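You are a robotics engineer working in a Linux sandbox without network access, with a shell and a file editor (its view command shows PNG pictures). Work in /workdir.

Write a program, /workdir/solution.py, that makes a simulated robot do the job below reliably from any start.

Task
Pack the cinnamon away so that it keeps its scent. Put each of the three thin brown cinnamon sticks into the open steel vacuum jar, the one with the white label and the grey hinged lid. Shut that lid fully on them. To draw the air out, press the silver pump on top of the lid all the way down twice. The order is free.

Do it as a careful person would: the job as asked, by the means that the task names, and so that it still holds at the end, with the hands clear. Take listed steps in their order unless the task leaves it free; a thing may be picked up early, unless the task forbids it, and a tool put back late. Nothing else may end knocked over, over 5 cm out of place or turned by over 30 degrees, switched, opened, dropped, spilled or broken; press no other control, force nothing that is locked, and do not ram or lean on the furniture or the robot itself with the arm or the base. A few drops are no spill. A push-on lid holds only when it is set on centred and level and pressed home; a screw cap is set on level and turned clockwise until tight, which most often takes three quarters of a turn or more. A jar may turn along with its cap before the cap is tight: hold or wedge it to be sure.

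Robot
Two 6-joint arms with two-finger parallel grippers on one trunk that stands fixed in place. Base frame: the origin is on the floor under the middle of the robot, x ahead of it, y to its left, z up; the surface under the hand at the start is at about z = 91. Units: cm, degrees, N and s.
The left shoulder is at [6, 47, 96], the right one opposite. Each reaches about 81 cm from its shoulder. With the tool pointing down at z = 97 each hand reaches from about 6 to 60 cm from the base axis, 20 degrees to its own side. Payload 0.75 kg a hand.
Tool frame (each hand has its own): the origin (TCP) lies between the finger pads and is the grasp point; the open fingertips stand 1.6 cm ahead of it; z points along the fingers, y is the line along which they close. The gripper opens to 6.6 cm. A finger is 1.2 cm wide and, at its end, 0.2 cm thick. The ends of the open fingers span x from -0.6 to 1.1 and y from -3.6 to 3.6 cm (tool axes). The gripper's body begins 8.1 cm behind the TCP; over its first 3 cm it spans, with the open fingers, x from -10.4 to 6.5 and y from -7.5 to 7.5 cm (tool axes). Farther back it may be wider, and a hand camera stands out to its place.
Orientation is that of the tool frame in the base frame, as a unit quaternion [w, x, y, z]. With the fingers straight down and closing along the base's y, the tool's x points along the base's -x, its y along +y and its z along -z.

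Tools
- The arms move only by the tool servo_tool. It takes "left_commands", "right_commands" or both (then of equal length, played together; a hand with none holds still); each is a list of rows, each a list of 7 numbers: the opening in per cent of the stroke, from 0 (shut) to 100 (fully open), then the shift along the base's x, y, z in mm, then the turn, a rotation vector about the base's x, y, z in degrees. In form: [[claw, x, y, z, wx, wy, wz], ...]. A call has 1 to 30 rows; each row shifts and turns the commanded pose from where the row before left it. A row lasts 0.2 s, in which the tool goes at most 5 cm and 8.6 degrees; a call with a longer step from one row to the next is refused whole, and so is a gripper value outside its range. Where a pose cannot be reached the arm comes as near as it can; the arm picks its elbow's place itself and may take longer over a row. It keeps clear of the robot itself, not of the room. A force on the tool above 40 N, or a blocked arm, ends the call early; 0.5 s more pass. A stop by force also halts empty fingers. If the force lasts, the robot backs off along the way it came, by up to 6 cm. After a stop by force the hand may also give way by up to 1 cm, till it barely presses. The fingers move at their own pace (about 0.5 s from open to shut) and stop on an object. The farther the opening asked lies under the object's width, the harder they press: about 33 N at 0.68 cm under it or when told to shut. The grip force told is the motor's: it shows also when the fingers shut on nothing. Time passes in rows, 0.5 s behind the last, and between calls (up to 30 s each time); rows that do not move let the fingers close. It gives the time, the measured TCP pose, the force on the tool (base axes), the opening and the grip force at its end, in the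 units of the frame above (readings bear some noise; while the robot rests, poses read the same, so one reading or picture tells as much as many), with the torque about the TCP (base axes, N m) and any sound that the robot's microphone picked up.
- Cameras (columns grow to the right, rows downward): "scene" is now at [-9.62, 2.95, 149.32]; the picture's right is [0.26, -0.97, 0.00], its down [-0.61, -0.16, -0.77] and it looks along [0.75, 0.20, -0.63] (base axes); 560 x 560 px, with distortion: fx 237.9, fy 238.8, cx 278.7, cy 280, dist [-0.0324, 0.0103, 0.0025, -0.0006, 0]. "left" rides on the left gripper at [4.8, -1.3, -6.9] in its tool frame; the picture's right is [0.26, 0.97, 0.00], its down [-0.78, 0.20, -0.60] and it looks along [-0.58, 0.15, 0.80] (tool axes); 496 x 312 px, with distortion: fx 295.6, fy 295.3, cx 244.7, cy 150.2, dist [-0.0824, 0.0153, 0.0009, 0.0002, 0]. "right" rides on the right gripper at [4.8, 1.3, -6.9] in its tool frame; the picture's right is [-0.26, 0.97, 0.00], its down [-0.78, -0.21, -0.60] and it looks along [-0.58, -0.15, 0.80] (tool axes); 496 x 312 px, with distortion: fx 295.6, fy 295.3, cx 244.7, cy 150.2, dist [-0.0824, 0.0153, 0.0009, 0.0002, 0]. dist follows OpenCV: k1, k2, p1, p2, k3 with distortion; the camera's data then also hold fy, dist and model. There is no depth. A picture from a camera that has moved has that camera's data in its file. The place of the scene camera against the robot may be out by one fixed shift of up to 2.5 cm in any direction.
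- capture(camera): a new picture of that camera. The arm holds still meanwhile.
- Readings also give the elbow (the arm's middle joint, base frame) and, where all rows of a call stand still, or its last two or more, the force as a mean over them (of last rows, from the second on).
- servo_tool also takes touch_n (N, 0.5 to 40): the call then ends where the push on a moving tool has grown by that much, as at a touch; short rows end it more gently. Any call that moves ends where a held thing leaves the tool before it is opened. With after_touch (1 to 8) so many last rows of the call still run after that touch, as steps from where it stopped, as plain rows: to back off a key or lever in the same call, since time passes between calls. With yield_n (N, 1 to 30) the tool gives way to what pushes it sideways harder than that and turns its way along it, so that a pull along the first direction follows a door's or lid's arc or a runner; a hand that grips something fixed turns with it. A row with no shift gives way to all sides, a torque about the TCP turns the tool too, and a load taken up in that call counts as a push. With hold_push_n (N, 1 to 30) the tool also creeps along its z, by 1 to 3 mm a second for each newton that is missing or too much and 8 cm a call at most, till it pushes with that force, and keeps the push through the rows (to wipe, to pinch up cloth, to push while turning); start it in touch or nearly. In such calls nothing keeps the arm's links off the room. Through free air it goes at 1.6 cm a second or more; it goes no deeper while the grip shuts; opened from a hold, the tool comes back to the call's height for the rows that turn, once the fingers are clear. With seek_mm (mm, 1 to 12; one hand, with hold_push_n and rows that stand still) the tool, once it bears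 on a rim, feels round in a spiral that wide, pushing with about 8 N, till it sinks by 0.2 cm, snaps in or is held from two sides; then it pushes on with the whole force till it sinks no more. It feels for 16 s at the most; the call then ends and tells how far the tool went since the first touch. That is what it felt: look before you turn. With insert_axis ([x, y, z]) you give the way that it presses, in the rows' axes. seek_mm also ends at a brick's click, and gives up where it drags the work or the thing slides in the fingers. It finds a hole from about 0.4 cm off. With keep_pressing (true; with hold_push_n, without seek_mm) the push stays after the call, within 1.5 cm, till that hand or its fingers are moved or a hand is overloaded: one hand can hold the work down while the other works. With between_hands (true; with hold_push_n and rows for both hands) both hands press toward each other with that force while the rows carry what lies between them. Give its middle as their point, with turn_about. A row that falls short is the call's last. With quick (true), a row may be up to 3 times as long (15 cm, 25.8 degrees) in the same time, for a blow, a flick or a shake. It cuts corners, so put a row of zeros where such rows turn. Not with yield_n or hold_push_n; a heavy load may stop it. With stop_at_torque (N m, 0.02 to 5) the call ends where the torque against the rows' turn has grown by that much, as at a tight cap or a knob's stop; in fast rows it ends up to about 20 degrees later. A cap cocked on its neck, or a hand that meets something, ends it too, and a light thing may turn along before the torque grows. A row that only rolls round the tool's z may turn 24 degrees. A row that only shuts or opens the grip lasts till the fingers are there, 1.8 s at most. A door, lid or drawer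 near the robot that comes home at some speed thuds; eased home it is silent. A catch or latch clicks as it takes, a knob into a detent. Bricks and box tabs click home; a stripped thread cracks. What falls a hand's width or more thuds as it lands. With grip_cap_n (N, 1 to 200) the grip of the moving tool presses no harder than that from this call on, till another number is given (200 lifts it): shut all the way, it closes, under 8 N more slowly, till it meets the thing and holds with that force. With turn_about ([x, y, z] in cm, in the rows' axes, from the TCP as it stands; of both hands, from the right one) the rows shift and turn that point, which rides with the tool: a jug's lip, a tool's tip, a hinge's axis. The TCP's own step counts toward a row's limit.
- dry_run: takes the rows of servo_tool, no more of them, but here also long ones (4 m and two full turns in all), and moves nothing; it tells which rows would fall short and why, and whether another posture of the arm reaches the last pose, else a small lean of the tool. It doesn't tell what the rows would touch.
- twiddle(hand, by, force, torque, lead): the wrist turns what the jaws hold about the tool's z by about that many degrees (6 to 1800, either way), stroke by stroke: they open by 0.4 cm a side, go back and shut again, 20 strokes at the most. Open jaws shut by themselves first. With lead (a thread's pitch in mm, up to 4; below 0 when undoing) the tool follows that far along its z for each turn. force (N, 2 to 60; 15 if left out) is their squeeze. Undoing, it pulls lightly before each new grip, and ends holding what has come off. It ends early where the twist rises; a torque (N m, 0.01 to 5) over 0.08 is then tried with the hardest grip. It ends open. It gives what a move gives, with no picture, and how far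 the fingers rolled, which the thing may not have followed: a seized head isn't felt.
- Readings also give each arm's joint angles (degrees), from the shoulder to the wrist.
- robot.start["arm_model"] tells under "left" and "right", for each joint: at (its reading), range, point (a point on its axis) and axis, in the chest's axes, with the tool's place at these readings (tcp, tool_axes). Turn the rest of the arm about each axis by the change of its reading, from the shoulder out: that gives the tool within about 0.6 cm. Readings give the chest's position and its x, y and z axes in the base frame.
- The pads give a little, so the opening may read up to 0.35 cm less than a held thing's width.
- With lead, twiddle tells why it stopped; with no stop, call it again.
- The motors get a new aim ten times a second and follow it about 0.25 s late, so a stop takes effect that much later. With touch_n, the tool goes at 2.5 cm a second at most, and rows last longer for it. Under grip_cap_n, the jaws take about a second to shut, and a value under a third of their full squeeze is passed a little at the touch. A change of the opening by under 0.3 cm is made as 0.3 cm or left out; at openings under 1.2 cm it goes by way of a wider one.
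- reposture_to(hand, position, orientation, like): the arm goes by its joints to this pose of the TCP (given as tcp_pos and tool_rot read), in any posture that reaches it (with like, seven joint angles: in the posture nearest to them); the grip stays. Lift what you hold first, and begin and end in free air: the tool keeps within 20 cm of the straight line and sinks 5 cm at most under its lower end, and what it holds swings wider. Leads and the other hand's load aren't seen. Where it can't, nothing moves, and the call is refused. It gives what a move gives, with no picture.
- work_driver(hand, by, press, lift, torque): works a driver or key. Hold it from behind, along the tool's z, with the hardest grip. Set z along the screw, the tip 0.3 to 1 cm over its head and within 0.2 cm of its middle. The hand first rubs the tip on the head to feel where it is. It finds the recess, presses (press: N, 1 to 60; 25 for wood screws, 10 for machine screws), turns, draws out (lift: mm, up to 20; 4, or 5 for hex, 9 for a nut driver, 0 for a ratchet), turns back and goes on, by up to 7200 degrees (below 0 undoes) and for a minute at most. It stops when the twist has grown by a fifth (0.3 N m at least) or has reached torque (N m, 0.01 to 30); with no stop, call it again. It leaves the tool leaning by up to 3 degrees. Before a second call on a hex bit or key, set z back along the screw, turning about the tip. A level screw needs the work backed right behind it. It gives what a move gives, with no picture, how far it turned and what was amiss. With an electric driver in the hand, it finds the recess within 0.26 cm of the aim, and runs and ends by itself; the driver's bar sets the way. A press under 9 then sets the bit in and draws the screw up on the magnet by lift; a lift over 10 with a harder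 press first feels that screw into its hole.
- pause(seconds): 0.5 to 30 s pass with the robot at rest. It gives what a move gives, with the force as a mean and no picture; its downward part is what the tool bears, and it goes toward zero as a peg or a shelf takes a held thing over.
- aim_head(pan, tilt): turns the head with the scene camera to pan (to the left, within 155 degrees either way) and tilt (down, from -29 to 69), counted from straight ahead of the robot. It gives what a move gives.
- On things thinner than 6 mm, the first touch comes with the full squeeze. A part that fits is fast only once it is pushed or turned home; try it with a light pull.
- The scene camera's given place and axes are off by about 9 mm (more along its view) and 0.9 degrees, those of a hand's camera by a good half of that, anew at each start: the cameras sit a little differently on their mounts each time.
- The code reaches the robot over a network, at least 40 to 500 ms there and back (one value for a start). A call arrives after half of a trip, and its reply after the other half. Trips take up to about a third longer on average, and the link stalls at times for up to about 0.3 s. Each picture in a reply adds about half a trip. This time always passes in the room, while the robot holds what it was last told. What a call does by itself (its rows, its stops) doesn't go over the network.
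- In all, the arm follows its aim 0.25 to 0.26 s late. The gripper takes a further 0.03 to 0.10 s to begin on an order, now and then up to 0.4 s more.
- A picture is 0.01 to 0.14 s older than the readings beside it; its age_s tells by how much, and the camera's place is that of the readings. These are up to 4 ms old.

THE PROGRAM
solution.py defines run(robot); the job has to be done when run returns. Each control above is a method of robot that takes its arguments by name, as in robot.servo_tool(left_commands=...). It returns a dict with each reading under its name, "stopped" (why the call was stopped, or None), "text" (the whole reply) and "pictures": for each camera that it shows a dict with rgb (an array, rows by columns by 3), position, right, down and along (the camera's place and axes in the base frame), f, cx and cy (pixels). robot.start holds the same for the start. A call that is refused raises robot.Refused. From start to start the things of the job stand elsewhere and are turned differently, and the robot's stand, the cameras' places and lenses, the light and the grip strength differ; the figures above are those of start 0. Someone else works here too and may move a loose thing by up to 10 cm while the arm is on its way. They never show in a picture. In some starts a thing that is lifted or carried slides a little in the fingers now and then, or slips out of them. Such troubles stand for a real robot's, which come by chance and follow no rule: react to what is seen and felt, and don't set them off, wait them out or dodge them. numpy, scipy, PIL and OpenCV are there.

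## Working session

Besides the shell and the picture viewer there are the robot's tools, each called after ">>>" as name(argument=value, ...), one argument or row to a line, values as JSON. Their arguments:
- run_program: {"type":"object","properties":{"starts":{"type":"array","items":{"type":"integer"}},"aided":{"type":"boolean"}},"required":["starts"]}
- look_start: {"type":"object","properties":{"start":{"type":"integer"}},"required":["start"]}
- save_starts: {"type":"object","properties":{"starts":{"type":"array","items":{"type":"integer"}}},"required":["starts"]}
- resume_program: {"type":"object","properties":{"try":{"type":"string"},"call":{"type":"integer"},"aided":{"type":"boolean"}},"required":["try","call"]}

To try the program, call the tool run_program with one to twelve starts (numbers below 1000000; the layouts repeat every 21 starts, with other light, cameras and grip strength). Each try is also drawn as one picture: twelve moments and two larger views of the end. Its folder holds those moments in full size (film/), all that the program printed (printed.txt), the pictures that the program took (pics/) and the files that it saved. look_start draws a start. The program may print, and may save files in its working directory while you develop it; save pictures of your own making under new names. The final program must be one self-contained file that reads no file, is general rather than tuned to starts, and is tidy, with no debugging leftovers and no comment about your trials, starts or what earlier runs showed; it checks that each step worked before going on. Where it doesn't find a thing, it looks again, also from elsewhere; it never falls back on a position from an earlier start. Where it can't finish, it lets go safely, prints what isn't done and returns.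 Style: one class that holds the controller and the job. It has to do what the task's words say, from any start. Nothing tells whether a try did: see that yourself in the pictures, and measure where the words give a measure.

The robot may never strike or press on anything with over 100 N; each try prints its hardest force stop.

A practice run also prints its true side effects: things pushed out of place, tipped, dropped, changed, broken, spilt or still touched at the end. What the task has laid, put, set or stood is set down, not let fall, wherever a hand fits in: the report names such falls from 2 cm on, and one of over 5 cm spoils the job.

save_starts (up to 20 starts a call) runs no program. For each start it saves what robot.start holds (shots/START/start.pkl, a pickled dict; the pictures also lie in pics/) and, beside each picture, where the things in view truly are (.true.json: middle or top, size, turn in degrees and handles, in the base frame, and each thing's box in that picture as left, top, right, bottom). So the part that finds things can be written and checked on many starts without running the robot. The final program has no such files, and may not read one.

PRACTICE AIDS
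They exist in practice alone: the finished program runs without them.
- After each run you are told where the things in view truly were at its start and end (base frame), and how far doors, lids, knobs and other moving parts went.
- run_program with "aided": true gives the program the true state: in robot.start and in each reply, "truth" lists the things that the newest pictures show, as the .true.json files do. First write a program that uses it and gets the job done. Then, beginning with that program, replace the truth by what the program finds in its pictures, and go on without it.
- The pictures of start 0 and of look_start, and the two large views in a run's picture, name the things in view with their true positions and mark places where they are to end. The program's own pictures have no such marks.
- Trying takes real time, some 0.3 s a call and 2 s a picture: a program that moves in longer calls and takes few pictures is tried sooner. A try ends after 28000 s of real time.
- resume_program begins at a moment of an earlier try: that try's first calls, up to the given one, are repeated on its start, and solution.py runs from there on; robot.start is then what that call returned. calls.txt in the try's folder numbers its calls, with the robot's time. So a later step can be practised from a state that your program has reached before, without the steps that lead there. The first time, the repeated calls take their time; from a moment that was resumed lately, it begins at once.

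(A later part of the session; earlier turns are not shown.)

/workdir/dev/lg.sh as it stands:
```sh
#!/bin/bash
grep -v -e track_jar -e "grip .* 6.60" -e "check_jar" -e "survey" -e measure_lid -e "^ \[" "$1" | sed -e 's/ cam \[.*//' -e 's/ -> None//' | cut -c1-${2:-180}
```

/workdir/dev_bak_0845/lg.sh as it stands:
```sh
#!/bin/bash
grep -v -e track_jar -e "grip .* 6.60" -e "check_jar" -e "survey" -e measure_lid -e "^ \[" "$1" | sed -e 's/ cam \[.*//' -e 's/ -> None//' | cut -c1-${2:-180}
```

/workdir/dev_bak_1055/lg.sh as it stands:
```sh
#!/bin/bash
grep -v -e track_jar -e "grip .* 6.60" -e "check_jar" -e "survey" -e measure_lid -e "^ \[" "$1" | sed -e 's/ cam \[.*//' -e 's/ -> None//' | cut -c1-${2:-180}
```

View /workdir/dev/m.png

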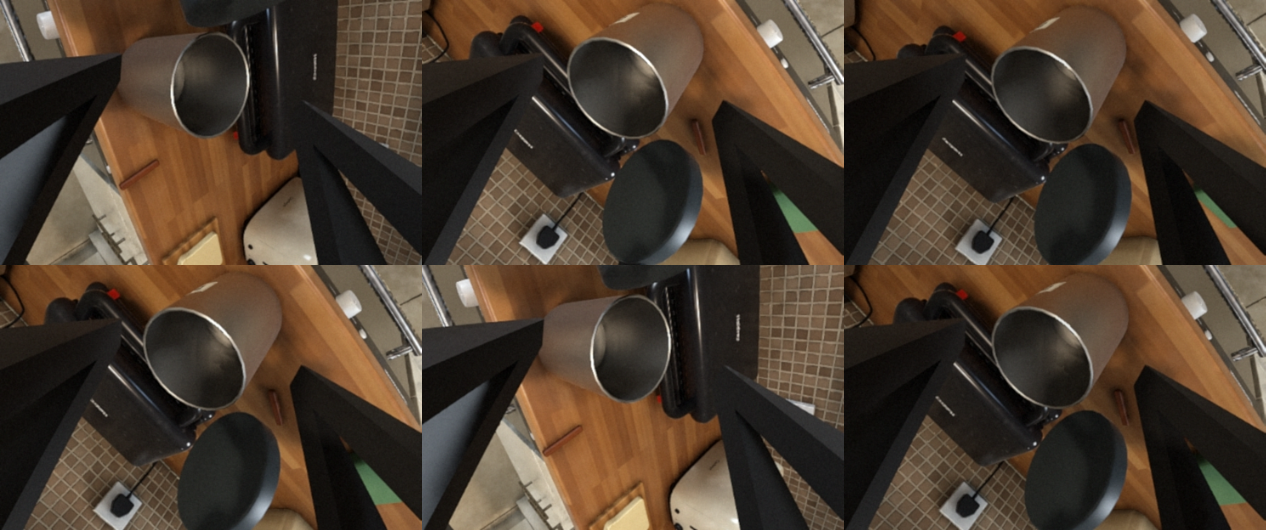

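View /workdir/dev/m2.png

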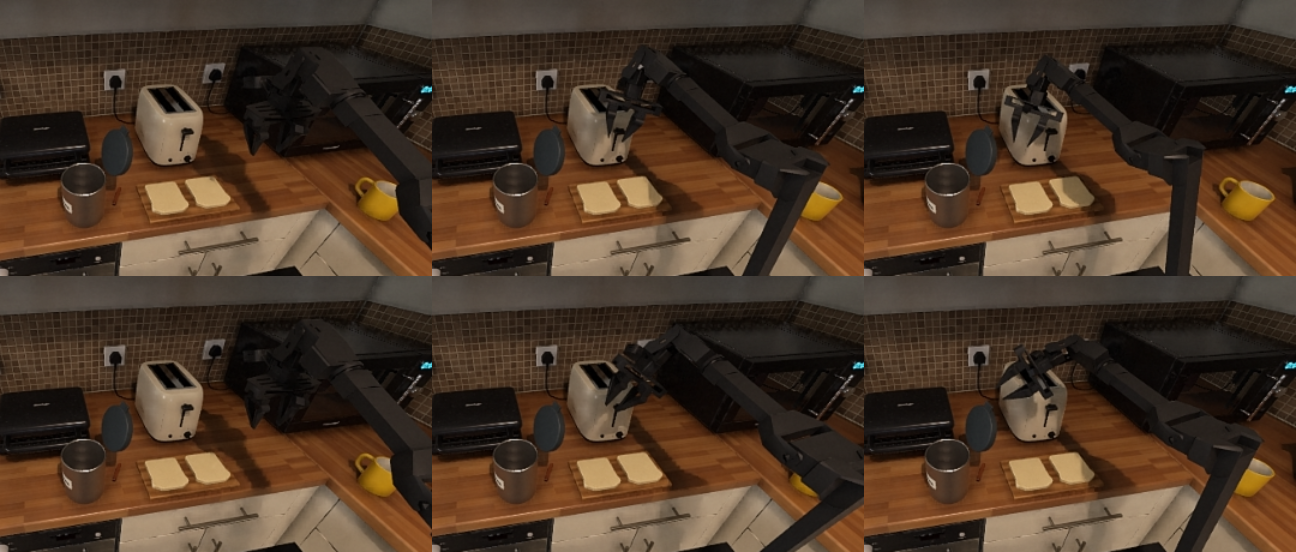

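>>> run_program(
  starts=[95921,546015],
  aided=true,
)

```text
start 95921: the program ran to its end; ended at 304 s after 149 calls; force stops 0; side effects: none; picture: runs/018_start95921/film.png
truly, at the start (base frame, cm): cinnamon stick middle [39.3, 11.0, 91.4], turned 157.0 degrees; vacuum jar middle [39.0, -6.7, 97.5], turned -166.0 degrees; cinnamon stick middle [32.5, 18.5, 91.4], turned 31.0 degrees; cinnamon stick middle [42.5, -16.9, 91.4], turned -119.0 degrees; vacuum jar lid middle [41.2, -15.5, 109.6], turned to 110.0 degrees (shut 0.0, open 110.0); bread slice middle [38.3, -43.5, 92.9]; sponge middle [38.0, 40.0, 92.5]; bread board middle [38.5, -37.0, 91.6], turned 90.0 degrees; bread slice middle [38.3, -30.5, 92.9]; toaster browning dial middle [51.2, -43.0, 94.8], turned to 100.0 degrees (shut 0.0, open 250.0); toaster cancel button middle [51.5, -37.0, 94.8], slid to -0.0 (shut 0.0, open 0.2); toaster lever middle [62.1, -40.0, 103.6], slid to -0.0 (shut 0.0, open 7.6); toaster middle [65.2, -40.0, 100.5], turned -90.0 degrees; plate drawer middle [50.3, -46.1, 76.6], slid to 0.0 (shut 0.0, open 39.0)
truly, at the end (base frame, cm): cinnamon stick middle [39.5, -3.7, 92.4], turned 171.0 degrees; vacuum jar middle [38.9, -6.6, 97.5], turned -167.0 degrees; vacuum jar lid middle [38.9, -6.5, 105.0], turned to -0.0 degrees (shut 0.0, open 110.0); vacuum jar pump middle [38.9, -6.6, 108.6], slid to -0.0 (shut 0.0, open 2.0); bread slice middle [38.3, -43.5, 92.9]; sponge middle [38.0, 40.0, 92.5]; bread board middle [38.5, -37.0, 91.6], turned 90.0 degrees; bread slice middle [38.3, -30.5, 92.9]; toaster browning dial middle [51.2, -43.0, 94.8], turned to 100.0 degrees (shut 0.0, open 250.0); toaster cancel button middle [51.5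, -37.0, 94.8], slid to -0.0 (shut 0.0, open 0.2); toaster lever middle [62.1, -40.0, 103.6], slid to -0.0 (shut 0.0, open 7.6); toaster middle [65.2, -40.0, 100.5], turned -90.0 degrees; plate drawer middle [50.3, -46.1, 76.6], slid to 0.0 (shut 0.0, open 39.0)
truly, parts that move: vacuum jar lid turns from 0 (shut) to 110 (open) degrees: 110 at the start, -0 to 110 on the way, -0 at the end; toaster browning dial turns from 0 (shut) to 250 (open) degrees: 100 at the start, 100 to 100 on the way, 100 at the end; toaster cancel button slides from 0 (shut) to 2 (open) mm: -0 at the start, -0 to -0 on the way, -0 at the end; toaster lever slides from 0 (shut) to 76 (open) mm: -0 at the start, -0 to -0 on the way, -0 at the end; plate drawer slides from 0 (shut) to 390 (open) mm: 0 at the start, 0 to 0 on the way, 0 at the end; sandwich press plate turns from 0 (shut) to 100 (open) degrees: -0 at the start, -0 to -0 on the way, -0 at the end; dishwasher program dial turns from 0 (shut) to 240 (open) degrees: 0 at the start, 0 to 0 on the way, 0 at the end; dishwasher start button slides from 0 (shut) to 2 (open) mm: -0 at the start, -0 to -0 on the way, -0 at the end
end: packed 3 strokes 2 t 303.0 pics 52

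start 546015: the program ran to its end; ended at 374 s after 223 calls; force stops 0; side effects: none; picture: runs/018_start546015/film.png
truly, at the start (base frame, cm): cinnamon stick middle [42.5, 31.4, 91.4], turned -74.0 degrees; vacuum jar middle [44.6, 8.4, 97.5], turned -3.0 degrees; cinnamon stick middle [49.8, 23.1, 91.4], turned 154.0 degrees; cinnamon stick middle [38.0, -4.7, 91.4], turned -84.0 degrees; vacuum jar lid middle [45.1, 17.5, 109.6], turned to 110.0 degrees (shut 0.0, open 110.0); vacuum jar pump middle [45.3, 20.8, 108.3], slid to -0.0 (shut 0.0, open 2.0); bread slice middle [43.3, -43.5, 92.9]; sponge middle [43.0, 40.0, 92.5]; bread board middle [43.5, -37.0, 91.6], turned 90.0 degrees; bread slice middle [43.3, -30.5, 92.9]; toaster browning dial middle [56.2, -43.0, 94.8], turned to 100.0 degrees (shut 0.0, open 250.0); toaster cancel button middle [56.5, -37.0, 94.8], slid to -0.0 (shut 0.0, open 0.2); toaster lever middle [67.1, -40.0, 103.6], slid to -0.0 (shut 0.0, open 7.6); toaster middle [70.2, -40.0, 100.5], turned -90.0 degrees
truly, at the end (base frame, cm): vacuum jar middle [44.6, 8.4, 97.5], turned -4.0 degrees; cinnamon stick middle [45.5, 7.7, 92.0], turned -111.0 degrees; vacuum jar lid middle [44.6, 8.3, 105.0], turned to -0.0 degrees (shut 0.0, open 110.0); vacuum jar pump middle [44.6, 8.4, 108.6], slid to -0.0 (shut 0.0, open 2.0); bread slice middle [43.3, -43.5, 92.9]; sponge middle [43.0, 40.0, 92.5]; bread board middle [43.5, -37.0, 91.6], turned 90.0 degrees; bread slice middle [43.3, -30.5, 92.9]; toaster browning dial middle [56.2, -43.0, 94.8], turned to 100.0 degrees (shut 0.0, open 250.0); toaster cancel button middle [56.5, -37.0, 94.8], slid to -0.0 (shut 0.0, open 0.2); toaster lever middle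 [67.1, -40.0, 103.6], slid to -0.0 (shut 0.0, open 7.6); toaster middle [70.2, -40.0, 100.5], turned -90.0 degrees
truly, parts that move: vacuum jar lid turns from 0 (shut) to 110 (open) degrees: 110 at the start, -0 to 110 on the way, -0 at the end; vacuum jar pump slides from 0 (shut) to 20 (open) mm: -0 at the start, -0 to 20 on the way, -0 at the end; toaster browning dial turns from 0 (shut) to 250 (open) degrees: 100 at the start, 100 to 100 on the way, 100 at the end; toaster cancel button slides from 0 (shut) to 2 (open) mm: -0 at the start, -0 to -0 on the way, -0 at the end; toaster lever slides from 0 (shut) to 76 (open) mm: -0 at the start, -0 to -0 on the way, -0 at the end; dishwasher program dial turns from 0 (shut) to 240 (open) degrees: 0 at the start, 0 to 0 on the way, 0 at the end; sandwich press switch turns from -7 (shut) to 7 (open) degrees: -7 at the start, -7 to -7 on the way, -7 at the end; sandwich press plate turns from 0 (shut) to 100 (open) degrees: -0 at the start, -0 to -0 on the way, -0 at the end
Setback: the left hand's camera doesn't find the jar
Setback: the left hand's camera doesn't find the jar
end: packed 3 strokes 2 t 374.2 pics 87
```

```bash
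cd /workdir; ls; ls runs | tail -20; dev/lg.sh runs/018_start546015/log.txt 200 | head -60
```

```text
__pycache__
dev
dev_bak_0845
dev_bak_1055
pics
runs
shots
sol_run017.py
solution.py
start0
016_start0
016_start13
016_start16
016_start2
016_start3
016_start9
017_start1101
017_start16320
017_start202
017_start210147
017_start3166
017_start420241
017_start546015
017_start63022
017_start6584
017_start700005
017_start945149
017_start95921
018_start546015
018_start95921
> calibrate t=0
    TRUE cinnamon stick [42.5, 31.4, 91.4] 16.0
    TRUE vacuum jar [44.6, 8.4, 97.5] 87.0
    TRUE cinnamon stick [49.8, 23.1, 91.4] 244.0
    TRUE cinnamon stick [38.0, -4.7, 91.4] 6.0
    TRUE vacuum jar lid [45.1, 17.5, 109.6] 90
    TRUE vacuum jar pump [45.3, 20.8, 108.3] 90
    search_jar <scene#0> -> True jar [43.68  8.67 90.3 ]
  plan_look left [ 43.68   8.67 102.  ] -> <left cost 1.2 [ 14.5  43.1 127.5  28.6]> 
  > travel left [ 71.     7.36  68.69 -43.35  97.14 -50.33] 7.00 t=0
    follow left arr(111, 6) tip [ 34.45  22.97 123.  ] err [-0.18 -0.33  0.01] F [-2.9, 4.9, -3.0] w 6.6 t 5.5
      follow_jar <scene#1> -> True jar [43.66  8.71 90.11]
    follow left arr(26, 6) tip [ 32.84  14.12 116.89] err [-0.17 -0.04  0.29] F [-0.2, -1.2, 6.7] w 6.6 t 7.8
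  calibrate_mount <left#2> -> False 
    > travel left [  0.1 -19.2  90.8  -0.1 108.9   0.2] t=8
      follow left arr(13, 6) tip [ 34.81  18.53 116.21] err [-0.14 -0.01 -0.18] F [7.6, -14.2, 9.2] w 6.6 t 9.4
        follow_jar <scene#3> -> True jar [43.65  8.72 89.99]
      follow left arr(115, 6) tip [ 29.98  47.24 114.07] err [ 0.2   0.25 -0.15] F [10.2, 0.4, 8.0] w 6.6 t 13.6
    follow_jar <scene#4> -> True jar [43.65  8.71 90.02]
  plan_look left [ 43.65   8.71 102.  ] -> <left cost 0.4 [-43.7  27.1 -68.3  26.4]> 
  > travel left [57.64  5.07 68.17 -6.4  80.38 81.8 ] 7.00 t=14
    follow left arr(51, 6) tip [ 34.56  32.72 116.74] err [ 0.17  0.4  -0.27] F [-9.6, 5.9, -10.3] w 6.6 t 16.5
      follow_jar <scene#5> -> True jar [43.64  8.71 90.  ]
    follow left arr(67, 6) tip [ 32.5    8.65 114.99] err [-0.34  0.14  0.21] F [-7.2, 12.8, -9.7] w 6.6 t 19.6
  calibrate_mount <left#6> -> False 
    > travel left [  0.1 -19.2  90.8  -0.1 108.9   0.2] t=20
      follow left arr(113, 6) tip [ 30.38  46.5  114.31] err [ 0.6  -0.49  0.09] F [11.5, 0.0, 8.2] w 6.6 t 23.6
    follow_jar <scene#7> -> True jar [43.63  8.71 90.  ]
  plan_look left [ 43.63   8.71 102.  ] -> <left cost 1.1 [ 14.5  43.9 128.8  28.4]> 
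  > travel left [ 71.36   7.35  69.38 -44.12  96.71 -51.  ] 7.00 t=24
    follow left arr(62, 6) tip [ 36.86  31.28 119.58] err [-0.01  0.5  -0.05] F [-8.1, 6.9, -10.4] w 6.6 t 27.3
      follow_jar <scene#8> -> True jar [43.63  8.7  90.  ]
    follow left arr(74, 6) tip [ 32.9   13.92 116.32] err [-0.11 -0.13 -0.14] F [-0.2, 1.0, 3.8] w 6.6 t 31.1
  calibrate_mount <left#9> -> False 
    > travel left [  0.1 -19.2  90.8  -0.1 108.9   0.2] t=31
      follow left arr(11, 6) tip [ 34.69  17.56 115.9 ] err [-0.06 -0.12 -0.06] F [8.0, -14.4, 7.9] w 6.6 t 32.5
        follow_jar <scene#10> -> True jar [43.61  8.7  89.99]
      follow left arr(117, 6) tip [ 29.82  47.4  114.1 ] err [ 0.04  0.42 -0.11] F [10.4, -0.4, 7.4] w 6.6 t 36.7
    follow_jar <scene#11> -> True jar [43.61  8.7  90.  ]
  plan_look left [ 43.61   8.7  102.  ] -> <left cost 0.4 [-42.4  26.9 -64.6  26.5]> 
  > travel left [58.28  4.88 68.61 -7.2  80.58 79.99] 7.00 t=37
    follow left arr(54, 6) tip [ 34.63  32.77 117.78] err [-0.13  0.36  0.01] F [-9.0, 5.5, -10.0] w 6.6 t 40.0
      follow_jar <scene#12> -> True jar [43.61  8.7  90.  ]
    follow left arr(71, 6) tip [ 32.21   8.17 114.63] err [-0.33 -0.39  0.01] F [1.5, -3.2, 6.4] w 6.6 t 43.7
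  calibrate_mount <left#13> -> False 
    > travel left [  0.1 -19.2  90.8  -0.1 108.9   0.2] t=44
      follow left arr(16, 6) tip [ 34.57  12.67 115.21] err [-0.11 -0.16  0.1 ] F [10.3, -14.7, 11.0] w 6.6 t 45.4
        follow_jar <scene#14> -> True jar [43.61  8.69 90.  ]
      follow left arr(97, 6) tip [ 29.89  46.8  114.16] err [ 0.11 -0.19 -0.06] F [10.0, -1.2, 7.7] w 6.6 t 49.1
    follow_jar <scene#15> -> True jar [43.61  8.69 90.01]
  plan_look left [ 43.61   8.69 102.  ] -> <left cost 1.1 [ 14.5  43.1 128.6  28.6]> 
  > travel left [ 70.95   7.44  68.48 -43.4   97.16 -51.61] 7.00 t=49
    follow left arr(86, 6) tip [ 35.84  30.35 118.29] err [-0.06  0.23 -0.09] F [-7.1, 8.1, -10.1] w 6.6 t 53.5
      follow_jar <scene#16> -> True jar [43.6   8.69 90.  ]
    follow left arr(50, 6) tip [ 32.94  13.99 116.62] err [-0.12 -0.15 -0.05] F [-5.4, 12.2, -6.0] w 6.6 t 56.4
  calibrate_mount <left#17> -> False 
! calibrate: the left hand's camera doesn't find the jar
> calibrate t=56
    > travel left [  0.1 -19.2  90.8  -0.1 108.9   0.2] t=56
      follow left arr(12, 6) tip [ 34.96  17.89 116.25] err [ 0.04 -0.17  0.07] F [7.8, -14.9, 8.0] w 6.6 t 57.9
```

```bash
cd /workdir; cat dev/p1_head.py dev/p2_motion.py
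```

```text
"""Pack three cinnamon sticks into the vacuum jar, shut its lid and work its pump twice.

Units are cm and degrees, in the base frame. The jar's known shape is fitted to every picture
that shows it. That locates the jar and also calibrates the scene camera and the joint offsets
of both arms, so that all moves can be planned in true coordinates against a model of the
hand, the jar and the things that stand about.
"""
from types import SimpleNamespace

import cv2
import numpy as np
from scipy import ndimage
from scipy.sparse.csgraph import dijkstra
from scipy.spatial.transform import Rotation

X, Y, Z = np.eye(3)
COUNTER = 91.0

# Arms. SIDE is the sense in which the waist and the two roll joints count.
HANDS = ("left", "right")
OTHER = {"left": "right", "right": "left"}
SIDE = {"left": -1, "right": 1}
JOINTS = [0, 1, 3, 4, 5, 6]
UPPER_ARM, FOREARM, HAND_LENGTH, UPPER_ARM_BEND = 30.594, 30.0, 19.97, 11.31
JOINT_LEVER = np.array([0.8, 0.8, 0.6, 0.3, 0.35, 0.15])  # cm that the hand moves for a degree
JOINT_FRICTION = np.array([0.15, 0.9, 0.55, 0.3, 0.3, 0.3])
JOINT_SAG = np.array([0.0, 0.2, 0.45, 0.0, 0.0, 0.0])
FINGERTIP, PINCH = np.array([0.3, 0.0, 1.6]), np.array([0.3, 0.0, 1.3])
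FINGER_WIDTH, STROKE, GRASP_OPENING, RELEASE_OPENING = 1.2, 6.6, 3.0, 1.9
MOST_LEAN = 4.0  # out of level, with which both fingers still get down beside a stick
MOST_TWIST = 52.0  # out of line with a stick, with which the open fingers still clear it

# Jar. On the lid, lengths run from the hinge across it, sideways, and out of its top.
JAR_RADIUS, JAR_INSIDE, JAR_HEIGHT = 5.6, 5.3, 13.0
HINGE_OUT, HINGE_HEIGHT = 6.1, 13.1
LID_OPEN, LID_SHUT = 110.0, 3.0
LID_RADIUS, LID_TOP = 5.7, 1.8
PUMP_RADIUS, PUMP_UNDERSIDE, PUMP_TOP, PUMP_TRAVEL = 1.95, 4.25, 4.9, 2.0
RELEASE_BUTTON = np.array([7.55, -4.05, 2.0])

STICKS, STICK_LENGTH, STICK_WIDTH, STICK_HEIGHT = 3, 7.0, 1.1, 0.9
NUDGE = 3.2  # how far a stick that can't be gripped where it lies is pushed
PUMP_STROKES = 2

# The map of other things: the x and y of its cells, and its layers from bottom to top over the
# counter. Appliances stand behind the working depth, and their handles may reach out to it.
MAP_STEP = 0.5
MAP_X, MAP_Y = np.arange(20, 66, MAP_STEP), np.arange(-60, 60, MAP_STEP)
LOW_THINGS, APPLIANCES, HANDLES = (-9.0, 3.5), (-9.0, 17.0), (7.2, 9.8)
WORKING_DEPTH = 19.0

INFEASIBLE = 100.0  # the cost from which on a plan can't be used
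EASY_GRASP = 6.0  # the cost up to which a grasp is taken without looking for a better way

# The estimated state: the scene camera's shift and turn, the joint offsets, the jar's x, y, yaw.
SCENE, JAR = slice(0, 6), slice(18, 21)
OFFSETS = {"left": slice(6, 12), "right": slice(12, 18)}
STATE_SPREAD = [1.6] * 3 + [0.9] * 3 + [2.3, 0.6, 0.6, 3.3, 2.3, 3.3] * 2 + [3.0, 3.0, 8.0]


def length(v):
    return np.linalg.norm(v, axis=-1)


def unit(v):
    v = np.asarray(v, float)
    return v / (length(v)[..., None] + 1e-12)


def grid(*axes):
    """All combinations of the given values, one to a row."""
    return np.stack(np.meshgrid(*axes, indexing="ij"), -1).reshape(-1, len(axes)).astype(float)


def heading(angle):
    """The level unit vector at this azimuth."""
    angle = np.radians(angle)
    return np.stack([np.cos(angle), np.sin(angle), np.zeros_like(angle)], -1)


def turn(axis, angle=1.0):
    """Rotation matrices for the rotation vectors axis * angle."""
    vectors = np.asarray(axis) * np.asarray(angle, float)[..., None]
    matrices = Rotation.from_rotvec(vectors.reshape(-1, 3), degrees=True).as_matrix()
    return matrices.reshape(*vectors.shape, 3)


def turn_vector(matrices):
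    return Rotation.from_matrix(matrices).as_rotvec(degrees=True)


def transposed(matrices):
    return np.swapaxes(matrices, -1, -2)


def tool_frame(azimuth, tilt, roll):
    """The fingers point tilt away from straight down, toward azimuth."""
    return turn(Z, azimuth) @ turn(Y, 180.0 - np.asarray(tilt)) @ turn(Z, roll)


def box_distance(a, a_low, a_high, b, b_low, b_high):
    """Signed distance from a rectangle; with a as a radius, from a disc or a tube."""
    da, db = np.maximum(a_low - a, a - a_high), np.maximum(b_low - b, b - b_high)
    return np.hypot(np.maximum(da, 0), np.maximum(db, 0)) + np.minimum(np.maximum(da, db), 0)


def circle(centre, a, b, radius, count):
    """Points and tangents of a circle in the plane of a and b."""
    t = np.arange(count)[:, None] * 2 * np.pi / count
    return centre + radius * (a * np.cos(t) + b * np.sin(t)), b * np.cos(t) - a * np.sin(t)


def segment(start, end, count):
    """Points and tangents of a straight edge, short of its corners."""
    return (start + (end - start) * np.linspace(0.07, 0.93, count)[:, None],
            np.tile(unit(end - start), (count, 1)))


def joined(curves):
    return tuple(np.vstack(part) for part in zip(*curves))


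def densified(corners, step):
    """A path through these joint angles, in steps of at most about so many cm."""
    legs = [np.linspace(a, b, int(length((b - a) * JOINT_LEVER) / step) + 2)[1:]
            for a, b in zip(corners, corners[1:])]
    return np.vstack([corners[0]] + legs)


def shortfall(value, wanted, least):
    """A cost: none from the wanted value on, 1 at the least one, and steep below that."""
    part = np.maximum(wanted - value, 0) / (wanted - least)
    return part ** 2 + np.where(part > 1, INFEASIBLE * part, 0)


def cheapest(plans):
    return min(plans, key=lambda plan: plan.cost)


def sample(image, pixels):
    """Values of an image at pixels of shape (rows, count, 2); zero outside of it."""
    pixels = pixels.astype(np.float32)
    return np.concatenate([cv2.remap(image, pixels[i:i + 30000], None, cv2.INTER_LINEAR)
                           for i in range(0, len(pixels), 30000)])


class CinnamonPacker:
    """Controls the robot and does the job."""

    def __init__(self, robot):
        self.robot = robot
        self.reading = robot.start
        self.random = np.random.default_rng(0)
        self.state = np.zeros(len(STATE_SPREAD))
        self.state[JAR] = 40.0, 0.0, 0.0
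        self.covariance = np.diag(np.square(STATE_SPREAD))
        self.lid_angle = LID_OPEN
        self.clutter = {}
        self.counter_edge = None
        self.sticks = []
        self.attempts = []
        self.packed = 0
        self.lost_over_jar = 0
        self.strokes = 0
        self.arms = {hand: self.make_arm(hand) for hand in HANDS}

    def make_arm(self, hand):
        """What is kept of an arm. Its joint angles are those of the readings."""
        model, q = self.robot.start["arm_model"][hand], self.read_joints(hand)
        return SimpleNamespace(
            shoulder=np.add(model["point"][1], self.robot.start["chest position"]),
            limits=np.array(model["range"])[JOINTS], home=q, rest=q, aim=q,
            sense=np.zeros(6), bias=np.zeros(6), upset=False, opening=STROKE, held=None, grasp=None,
            mount=np.zeros(3), mounted=False, looks=0, sightings=0)

    # ------------------------------------------------------------------ kinematics and shapes

    def read_joints(self, hand):
        return np.array(self.reading[hand + "_joint angles"])[JOINTS]

    def joints(self, hand):
        """The true joint angles: the readings with the calibrated offsets."""
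        return self.read_joints(hand) + self.state[OFFSETS[hand]]

    def pose(self, hand):
        return self.forward(hand, self.joints(hand))[:2]

    def fingertip(self, hand):
        tcp, tool = self.pose(hand)
        return tcp + tool @ FINGERTIP

    def grip_width(self, hand):
        return self.reading[hand + "_grip_width"]

    def forward(self, hand, q):
        """TCP, tool axes and elbow for joint angles of any leading shape."""
        side = SIDE[hand]
        waist = turn(Z, side * q[..., 0])
        upper = waist @ turn(Y, q[..., 1] + UPPER_ARM_BEND)
        elbow = self.arms[hand].shoulder + UPPER_ARM * upper[..., 2]
        fore = waist @ turn(Y, q[..., 1] + q[..., 2])
        tool = fore @ turn(Z, side * q[..., 3]) @ turn(Y, q[..., 4]) @ turn(Z, side * q[..., 5])
        return elbow + FOREARM * fore[..., 2] + HAND_LENGTH * tool[..., 2], tool, elbow

    def inverse(self, hand, tcp, tool):
        """Joint angles for tool poses, and how awkward each is: 0 easy, from 1 on unusable."""
        side = SIDE[hand]
        wrist = tcp - HAND_LENGTH * tool[..., 2] - self.arms[hand].shoulder
        reach = length(wrist)
        azimuth = np.degrees(np.arctan2(wrist[..., 1], wrist[..., 0]))
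        polar = np.degrees(np.arccos(wrist[..., 2] / reach))

        def corner(near, far):
            cosine = (near ** 2 + reach ** 2 - far ** 2) / (2 * near * reach)
            return np.degrees(np.arccos(np.clip(cosine, -1, 1)))

        upper = polar - corner(UPPER_ARM, FOREARM) - UPPER_ARM_BEND
        fore = polar + corner(FOREARM, UPPER_ARM)
        rest = transposed(turn(Z, azimuth) @ turn(Y, fore)) @ tool
        q = np.stack([side * azimuth, upper, fore - upper,
                      side * np.degrees(np.arctan2(rest[..., 1, 2], rest[..., 0, 2])),
                      np.degrees(np.arccos(np.clip(rest[..., 2, 2], -1, 1))),
                      side * np.degrees(np.arctan2(rest[..., 2, 1], -rest[..., 2, 0]))], -1)
        read, (low, high) = q - self.state[OFFSETS[hand]], self.arms[hand].limits.T
        room = np.minimum(read - low, high - read).min(-1)
        awkward = np.maximum.reduce([(reach - 53.0) / 4.8, (24.0 - reach) / 4.0,
                                     (14.0 - room) / 9.0, (32.0 - q[..., 4]) / 16.0,
                                     (np.abs(q[..., 3]) - 70.0) / 40.0])
        return q, np.maximum(awkward, 0)

    @staticmethod
    def finger_points(width):
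        """Points round the fingers' cross-sections in the tool frame, from the tips backward."""
        z = np.array([1.6, 0.6, -0.4, -1.4, -2.4, -3.4, -4.4, -5.4, -6.8])
        depth = [-1.6, 2.3, 5.3, 6.8]
        xs = [np.interp(-z, depth, x) for x in ([-0.2, -1.5, -2.6, -1.8], [0.85, 1.9, 3.0, 2.3])]
        ys = [np.interp(-z, depth, y) for y in ([0.01, 0.3, 0.4, 0.4], [0.25, 1.7, 2.5, 2.5])]
        xs.append(sum(xs) / 2)
        corners = [np.stack([x, sign * y, z], -1) for sign in (-1, 1) for x in xs for y in ys]
        shut = np.stack(corners, 1).reshape(-1, 3)
        return shut + np.multiply.outer(width, np.sign(shut) * Y / 2)

    def arm_spheres(self, hand, tcp, tool, elbow):
        """Centres and radii of spheres that cover the gripper's body and the forearm."""
        side = SIDE[hand]
        body = np.array([(x, y, -9.4, 1.45) for x in (-1.7, 1.4) for y in np.linspace(-6.2, 6.2, 8)]
                        + [(5.0, 1.3 * side, -7.5, 1.7), (3.4, 0.6 * side, -9.6, 1.5),
                           (-7.9, 0, -10.8, 3.0), (-4.2, 0, -11.6, 1.8)]
                        + [(0, 0, z, 3.6) for z in (-13.0, -16.5, -20.0)])
        centres = tcp[..., None, :] + body[:, :3] @ transposed(tool)
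        wrist = centres[..., -1:, :]
        forearm = wrist + (elbow[..., None, :] - wrist) * np.linspace(0.125, 1, 8)[:, None]
        return np.concatenate([centres, forearm], -2), np.r_[body[:, 3], [3.2] * 8]

    def arm_shape(self, hand, q, opening, held=None):
        """Points and radii that cover the fingers, then the rest of the arm and a held stick."""
        tcp, tool, elbow = self.forward(hand, q)
        centres, radii = self.arm_spheres(hand, tcp, tool, elbow)
        fingers = self.finger_points(opening)
        stick = np.empty((0, 3)) if held is None else np.linspace(*held, 7)
        placed = [tcp[..., None, :] + part @ transposed(tool) for part in (fingers, stick)]
        return (np.concatenate([placed[0], centres, placed[1]], -2),
                np.r_[np.zeros(fingers.shape[-2]), radii, np.full(len(stick), STICK_WIDTH / 2)])

    @property
    def jar_foot(self):
        return np.r_[self.state[JAR][:2], COUNTER]

    @property
    def jar_mouth(self):
        return self.jar_foot + JAR_HEIGHT * Z

    def lid_frame(self, angle=None, yaw=None):
        """The hinge, and as rows the lid's axes: across it, sideways, out of its top."""
        out = heading(self.state[JAR][2] if yaw is None else yaw)
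        angle = np.radians(self.lid_angle if angle is None else angle)[..., None]
        across, up = Z * np.sin(angle) - out * np.cos(angle), Z * np.cos(angle) + out * np.sin(angle)
        axes = np.stack([across, np.cross(across, up), up], -2)
        return self.jar_foot + HINGE_OUT * out + HINGE_HEIGHT * Z, axes

    def jar_distances(self, points, lid=None):
        """Signed distances of points from the jar's wall, the lid, the pump, the release button."""
        hinge, axes = lid or self.lid_frame()
        rel = points - self.jar_foot
        wall = box_distance(np.hypot(rel[..., 0], rel[..., 1]), JAR_INSIDE - 0.1, JAR_RADIUS,
                            rel[..., 2], 0, JAR_HEIGHT)
        on_lid = (points - hinge) @ transposed(axes)
        across, side, up = np.moveaxis(on_lid, -1, 0)
        radius = np.hypot(across - HINGE_OUT, side)
        disc = box_distance(radius, -9, LID_RADIUS, up, 0, LID_TOP)
        tab = box_distance(np.hypot(across - 11.6, side), -9, 1.7, up, 0.4, 1.2)
        cap = box_distance(radius, -9, PUMP_RADIUS, up, PUMP_UNDERSIDE, PUMP_TOP)
        stem = box_distance(radius, -9, 1.1, up, 1.0, PUMP_UNDERSIDE + 0.2)
        button = length(on_lid - RELEASE_BUTTON) - 0.9
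        return wall, np.minimum(disc, tab), np.minimum(cap, stem), button

    def clutter_distance(self, points, layer):
        """Signed distances of points from the other things in a layer of the map."""
        rows, columns = (np.clip(((points[..., i] - axis[0]) / MAP_STEP).round().astype(int),
                                 0, len(axis) - 1) for i, axis in enumerate((MAP_X, MAP_Y)))
        return box_distance(self.clutter[layer][rows, columns], -99, 0, points[..., 2] - COUNTER, *layer)

    def clearance(self, hand, q, opening, held=None):
        """How far the arm stays from everything at these joint angles."""
        points, radii = self.arm_shape(hand, q, opening, held)
        distances = [*self.jar_distances(points), points[..., 2] - COUNTER,
                     *(self.clutter_distance(points, layer) for layer in self.clutter)]
        return (np.minimum.reduce(distances) - radii).min(-1)

    # ------------------------------------------------------------------ moving

    def joint_lead(self, hand, q, sense):
        """How far the aim must lead joints that move in this sense, against friction and sag."""
        tcp, tool, _ = self.forward(hand, q)
        stretch = length((tcp - HAND_LENGTH / 2 * tool[..., 2] - self.arms[hand].shoulder)[..., :2])
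        load = (stretch[..., None] - 28) * [0, 1, 0, 0, 0, 0]
        return 0.8 * sense * (JOINT_FRICTION + 0.02 * load) - JOINT_SAG - 0.04 * load

    def servo(self, hand, steps):
        """Send rows of shifts and turns with the arm's opening; raise an error if they end early."""
        arm = self.arms[hand]
        rows = [[100 * arm.opening / STROKE, *map(float, step)] for step in steps]
        for first in range(0, len(rows), 30):
            self.reading = self.robot.servo_tool(**{hand + "_commands": rows[first:first + 30]})
            short = [key for key in self.reading if "out of reach" in key]
            reason = self.reading["stopped"] or "; ".join(short)
            if reason:
                arm.rest = arm.aim = self.read_joints(hand)
                arm.bias, arm.upset = np.zeros(6), True
                raise RuntimeError(reason)

    def grip(self, hand, opening):
        if opening != self.arms[hand].opening:
            self.arms[hand].opening = opening
            self.servo(hand, np.zeros((1, 6)))

    def follow(self, hand, waypoints, pace=3.0, touching=False):
        """Move through true joint angles at so many cm a row.

        After a free move, what the arm is off by is learnt as a bias. If that is much, it has met
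        something, unless a stop has just upset its aim. After a move that may have touched
        something, the next one goes on from where the arm was meant to be.
        """
        arm = self.arms[hand]
        path = densified(np.vstack([arm.rest, waypoints - self.state[OFFSETS[hand]]]), 0.4)
        senses = [arm.sense]
        for step in np.diff(path, axis=0):
            senses.append(np.clip(senses[-1] + step / 0.08, -1, 1))
        aims = path + self.joint_lead(hand, path, np.array(senses)) + arm.bias
        aims = densified(np.vstack([arm.aim, aims]), 0.5)
        steps = self.tool_steps(hand, aims)
        way = np.r_[0, np.cumsum(np.maximum(length(steps[:, :3]) / 10, length(steps[:, 3:]) / 2.5) + 1e-6)]
        marks = np.linspace(0, way[-1], int(way[-1] / pace) + 2)
        aims = np.stack([np.interp(marks, way, column) for column in aims.T], -1)
        arm.sense = senses[-1]
        self.servo(hand, self.tool_steps(hand, aims))
        arm.aim, arm.rest = aims[-1], path[-1]
        if touching:
            return
        reached = self.read_joints(hand)
        tcp, meant = self.forward(hand, np.array([reached, arm.rest]))[0]
        if not arm.upset and length(tcp - meant) > 0.5 + 0.018 * length(tcp - arm.shoulder):
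            arm.upset = True
            raise RuntimeError("the arm was held up")
        arm.rest, arm.upset = reached, False
        arm.bias = arm.aim - reached - self.joint_lead(hand, reached, arm.sense)

    def tool_steps(self, hand, q):
        """The shifts in mm and the turns between successive joint angles."""
        tcp, tool, _ = self.forward(hand, q)
        return np.c_[10 * np.diff(tcp, axis=0), turn_vector(tool[1:] @ transposed(tool[:-1]))]

    def glide(self, hand, tcp, tool, pace=1.0, touching=False):
        """Move the tool along a straight line."""
        start, start_tool, _ = self.forward(hand, self.arms[hand].rest + self.state[OFFSETS[hand]])
        parts = np.linspace(0, 1, int(length(tcp - start)) + 2)[1:]
        tools = turn(turn_vector(tool @ start_tool.T), parts) @ start_tool
        line = start + parts[:, None] * (tcp - start)
        self.follow(hand, self.inverse(hand, line, tools)[0], pace, touching)

    def settle(self, hand, tcp, tool, tolerance=0.3):
        """Work off what the soft joints leave of the way to a nearby pose."""
        for _ in range(3):
            if length(self.fingertip(hand) - tcp - tool @ FINGERTIP) < tolerance:
                break
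            self.follow(hand, self.inverse(hand, tcp, tool)[0], 1.5)

    def press(self, hand, tcp, tool, pace, step, count):
        """Aim at a pose and then lower, step by step; tell whether the hand has come to a stand."""
        self.glide(hand, tcp, tool, pace, touching=True)
        for index in range(1, count + 1):
            before = self.reading[hand + "_tcp_pos"][2]
            self.glide(hand, tcp - index * step * Z, tool, pace, touching=True)
            if before - self.reading[hand + "_tcp_pos"][2] < 0.35 * step:
                return True
        return False

    def travel(self, hand, goal, margin=2.5, pace=3.0):
        """Go round everything to these joint angles, with a stick over the counter if possible.

        On coming near the jar, stop to see that it still stands where it stood.
        """
        arm = self.arms[hand]
        for share, inset in ((1.0, 4), (0.6, 1), (0.3, -6)):
            front = self.counter_edge + (-6 if arm.held is None else inset)
            waypoints = self.find_way(hand, self.joints(hand), goal, share * margin, front)
            if waypoints is not None:
                break
        else:
            raise RuntimeError("there is no free way for the arm")
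        path = densified(np.vstack([self.joints(hand), waypoints]), 0.5)
        points, radii = self.arm_shape(hand, path, arm.opening, arm.held)
        room = (np.minimum.reduce(self.jar_distances(points)) - radii).min(1)
        stops = [np.argmax(room < near) for near in (11.0, 5.0) if room[0] > near + 1 > room.min() + 2]
        *legs, last = np.split(path[1:], stops)
        for leg in legs:
            self.follow(hand, leg, pace)
            self.check_jar()
        self.follow(hand, last, pace)

    def withdraw(self, hand):
        """Bring an arm out of the way: with a stick low over the counter, else home and open."""
        arm = self.arms[hand]
        goal = arm.home + self.state[OFFSETS[hand]]
        if arm.held is not None:
            tcp, tool, _ = self.forward(hand, goal)
            goal = self.inverse(hand, np.array([self.counter_edge + 7, tcp[1], COUNTER + 11]), tool)[0]
        if length((self.joints(hand) - goal) * JOINT_LEVER) > 5:
            self.travel(hand, goal)
        if arm.held is None:
            self.grip(hand, STROKE)
```

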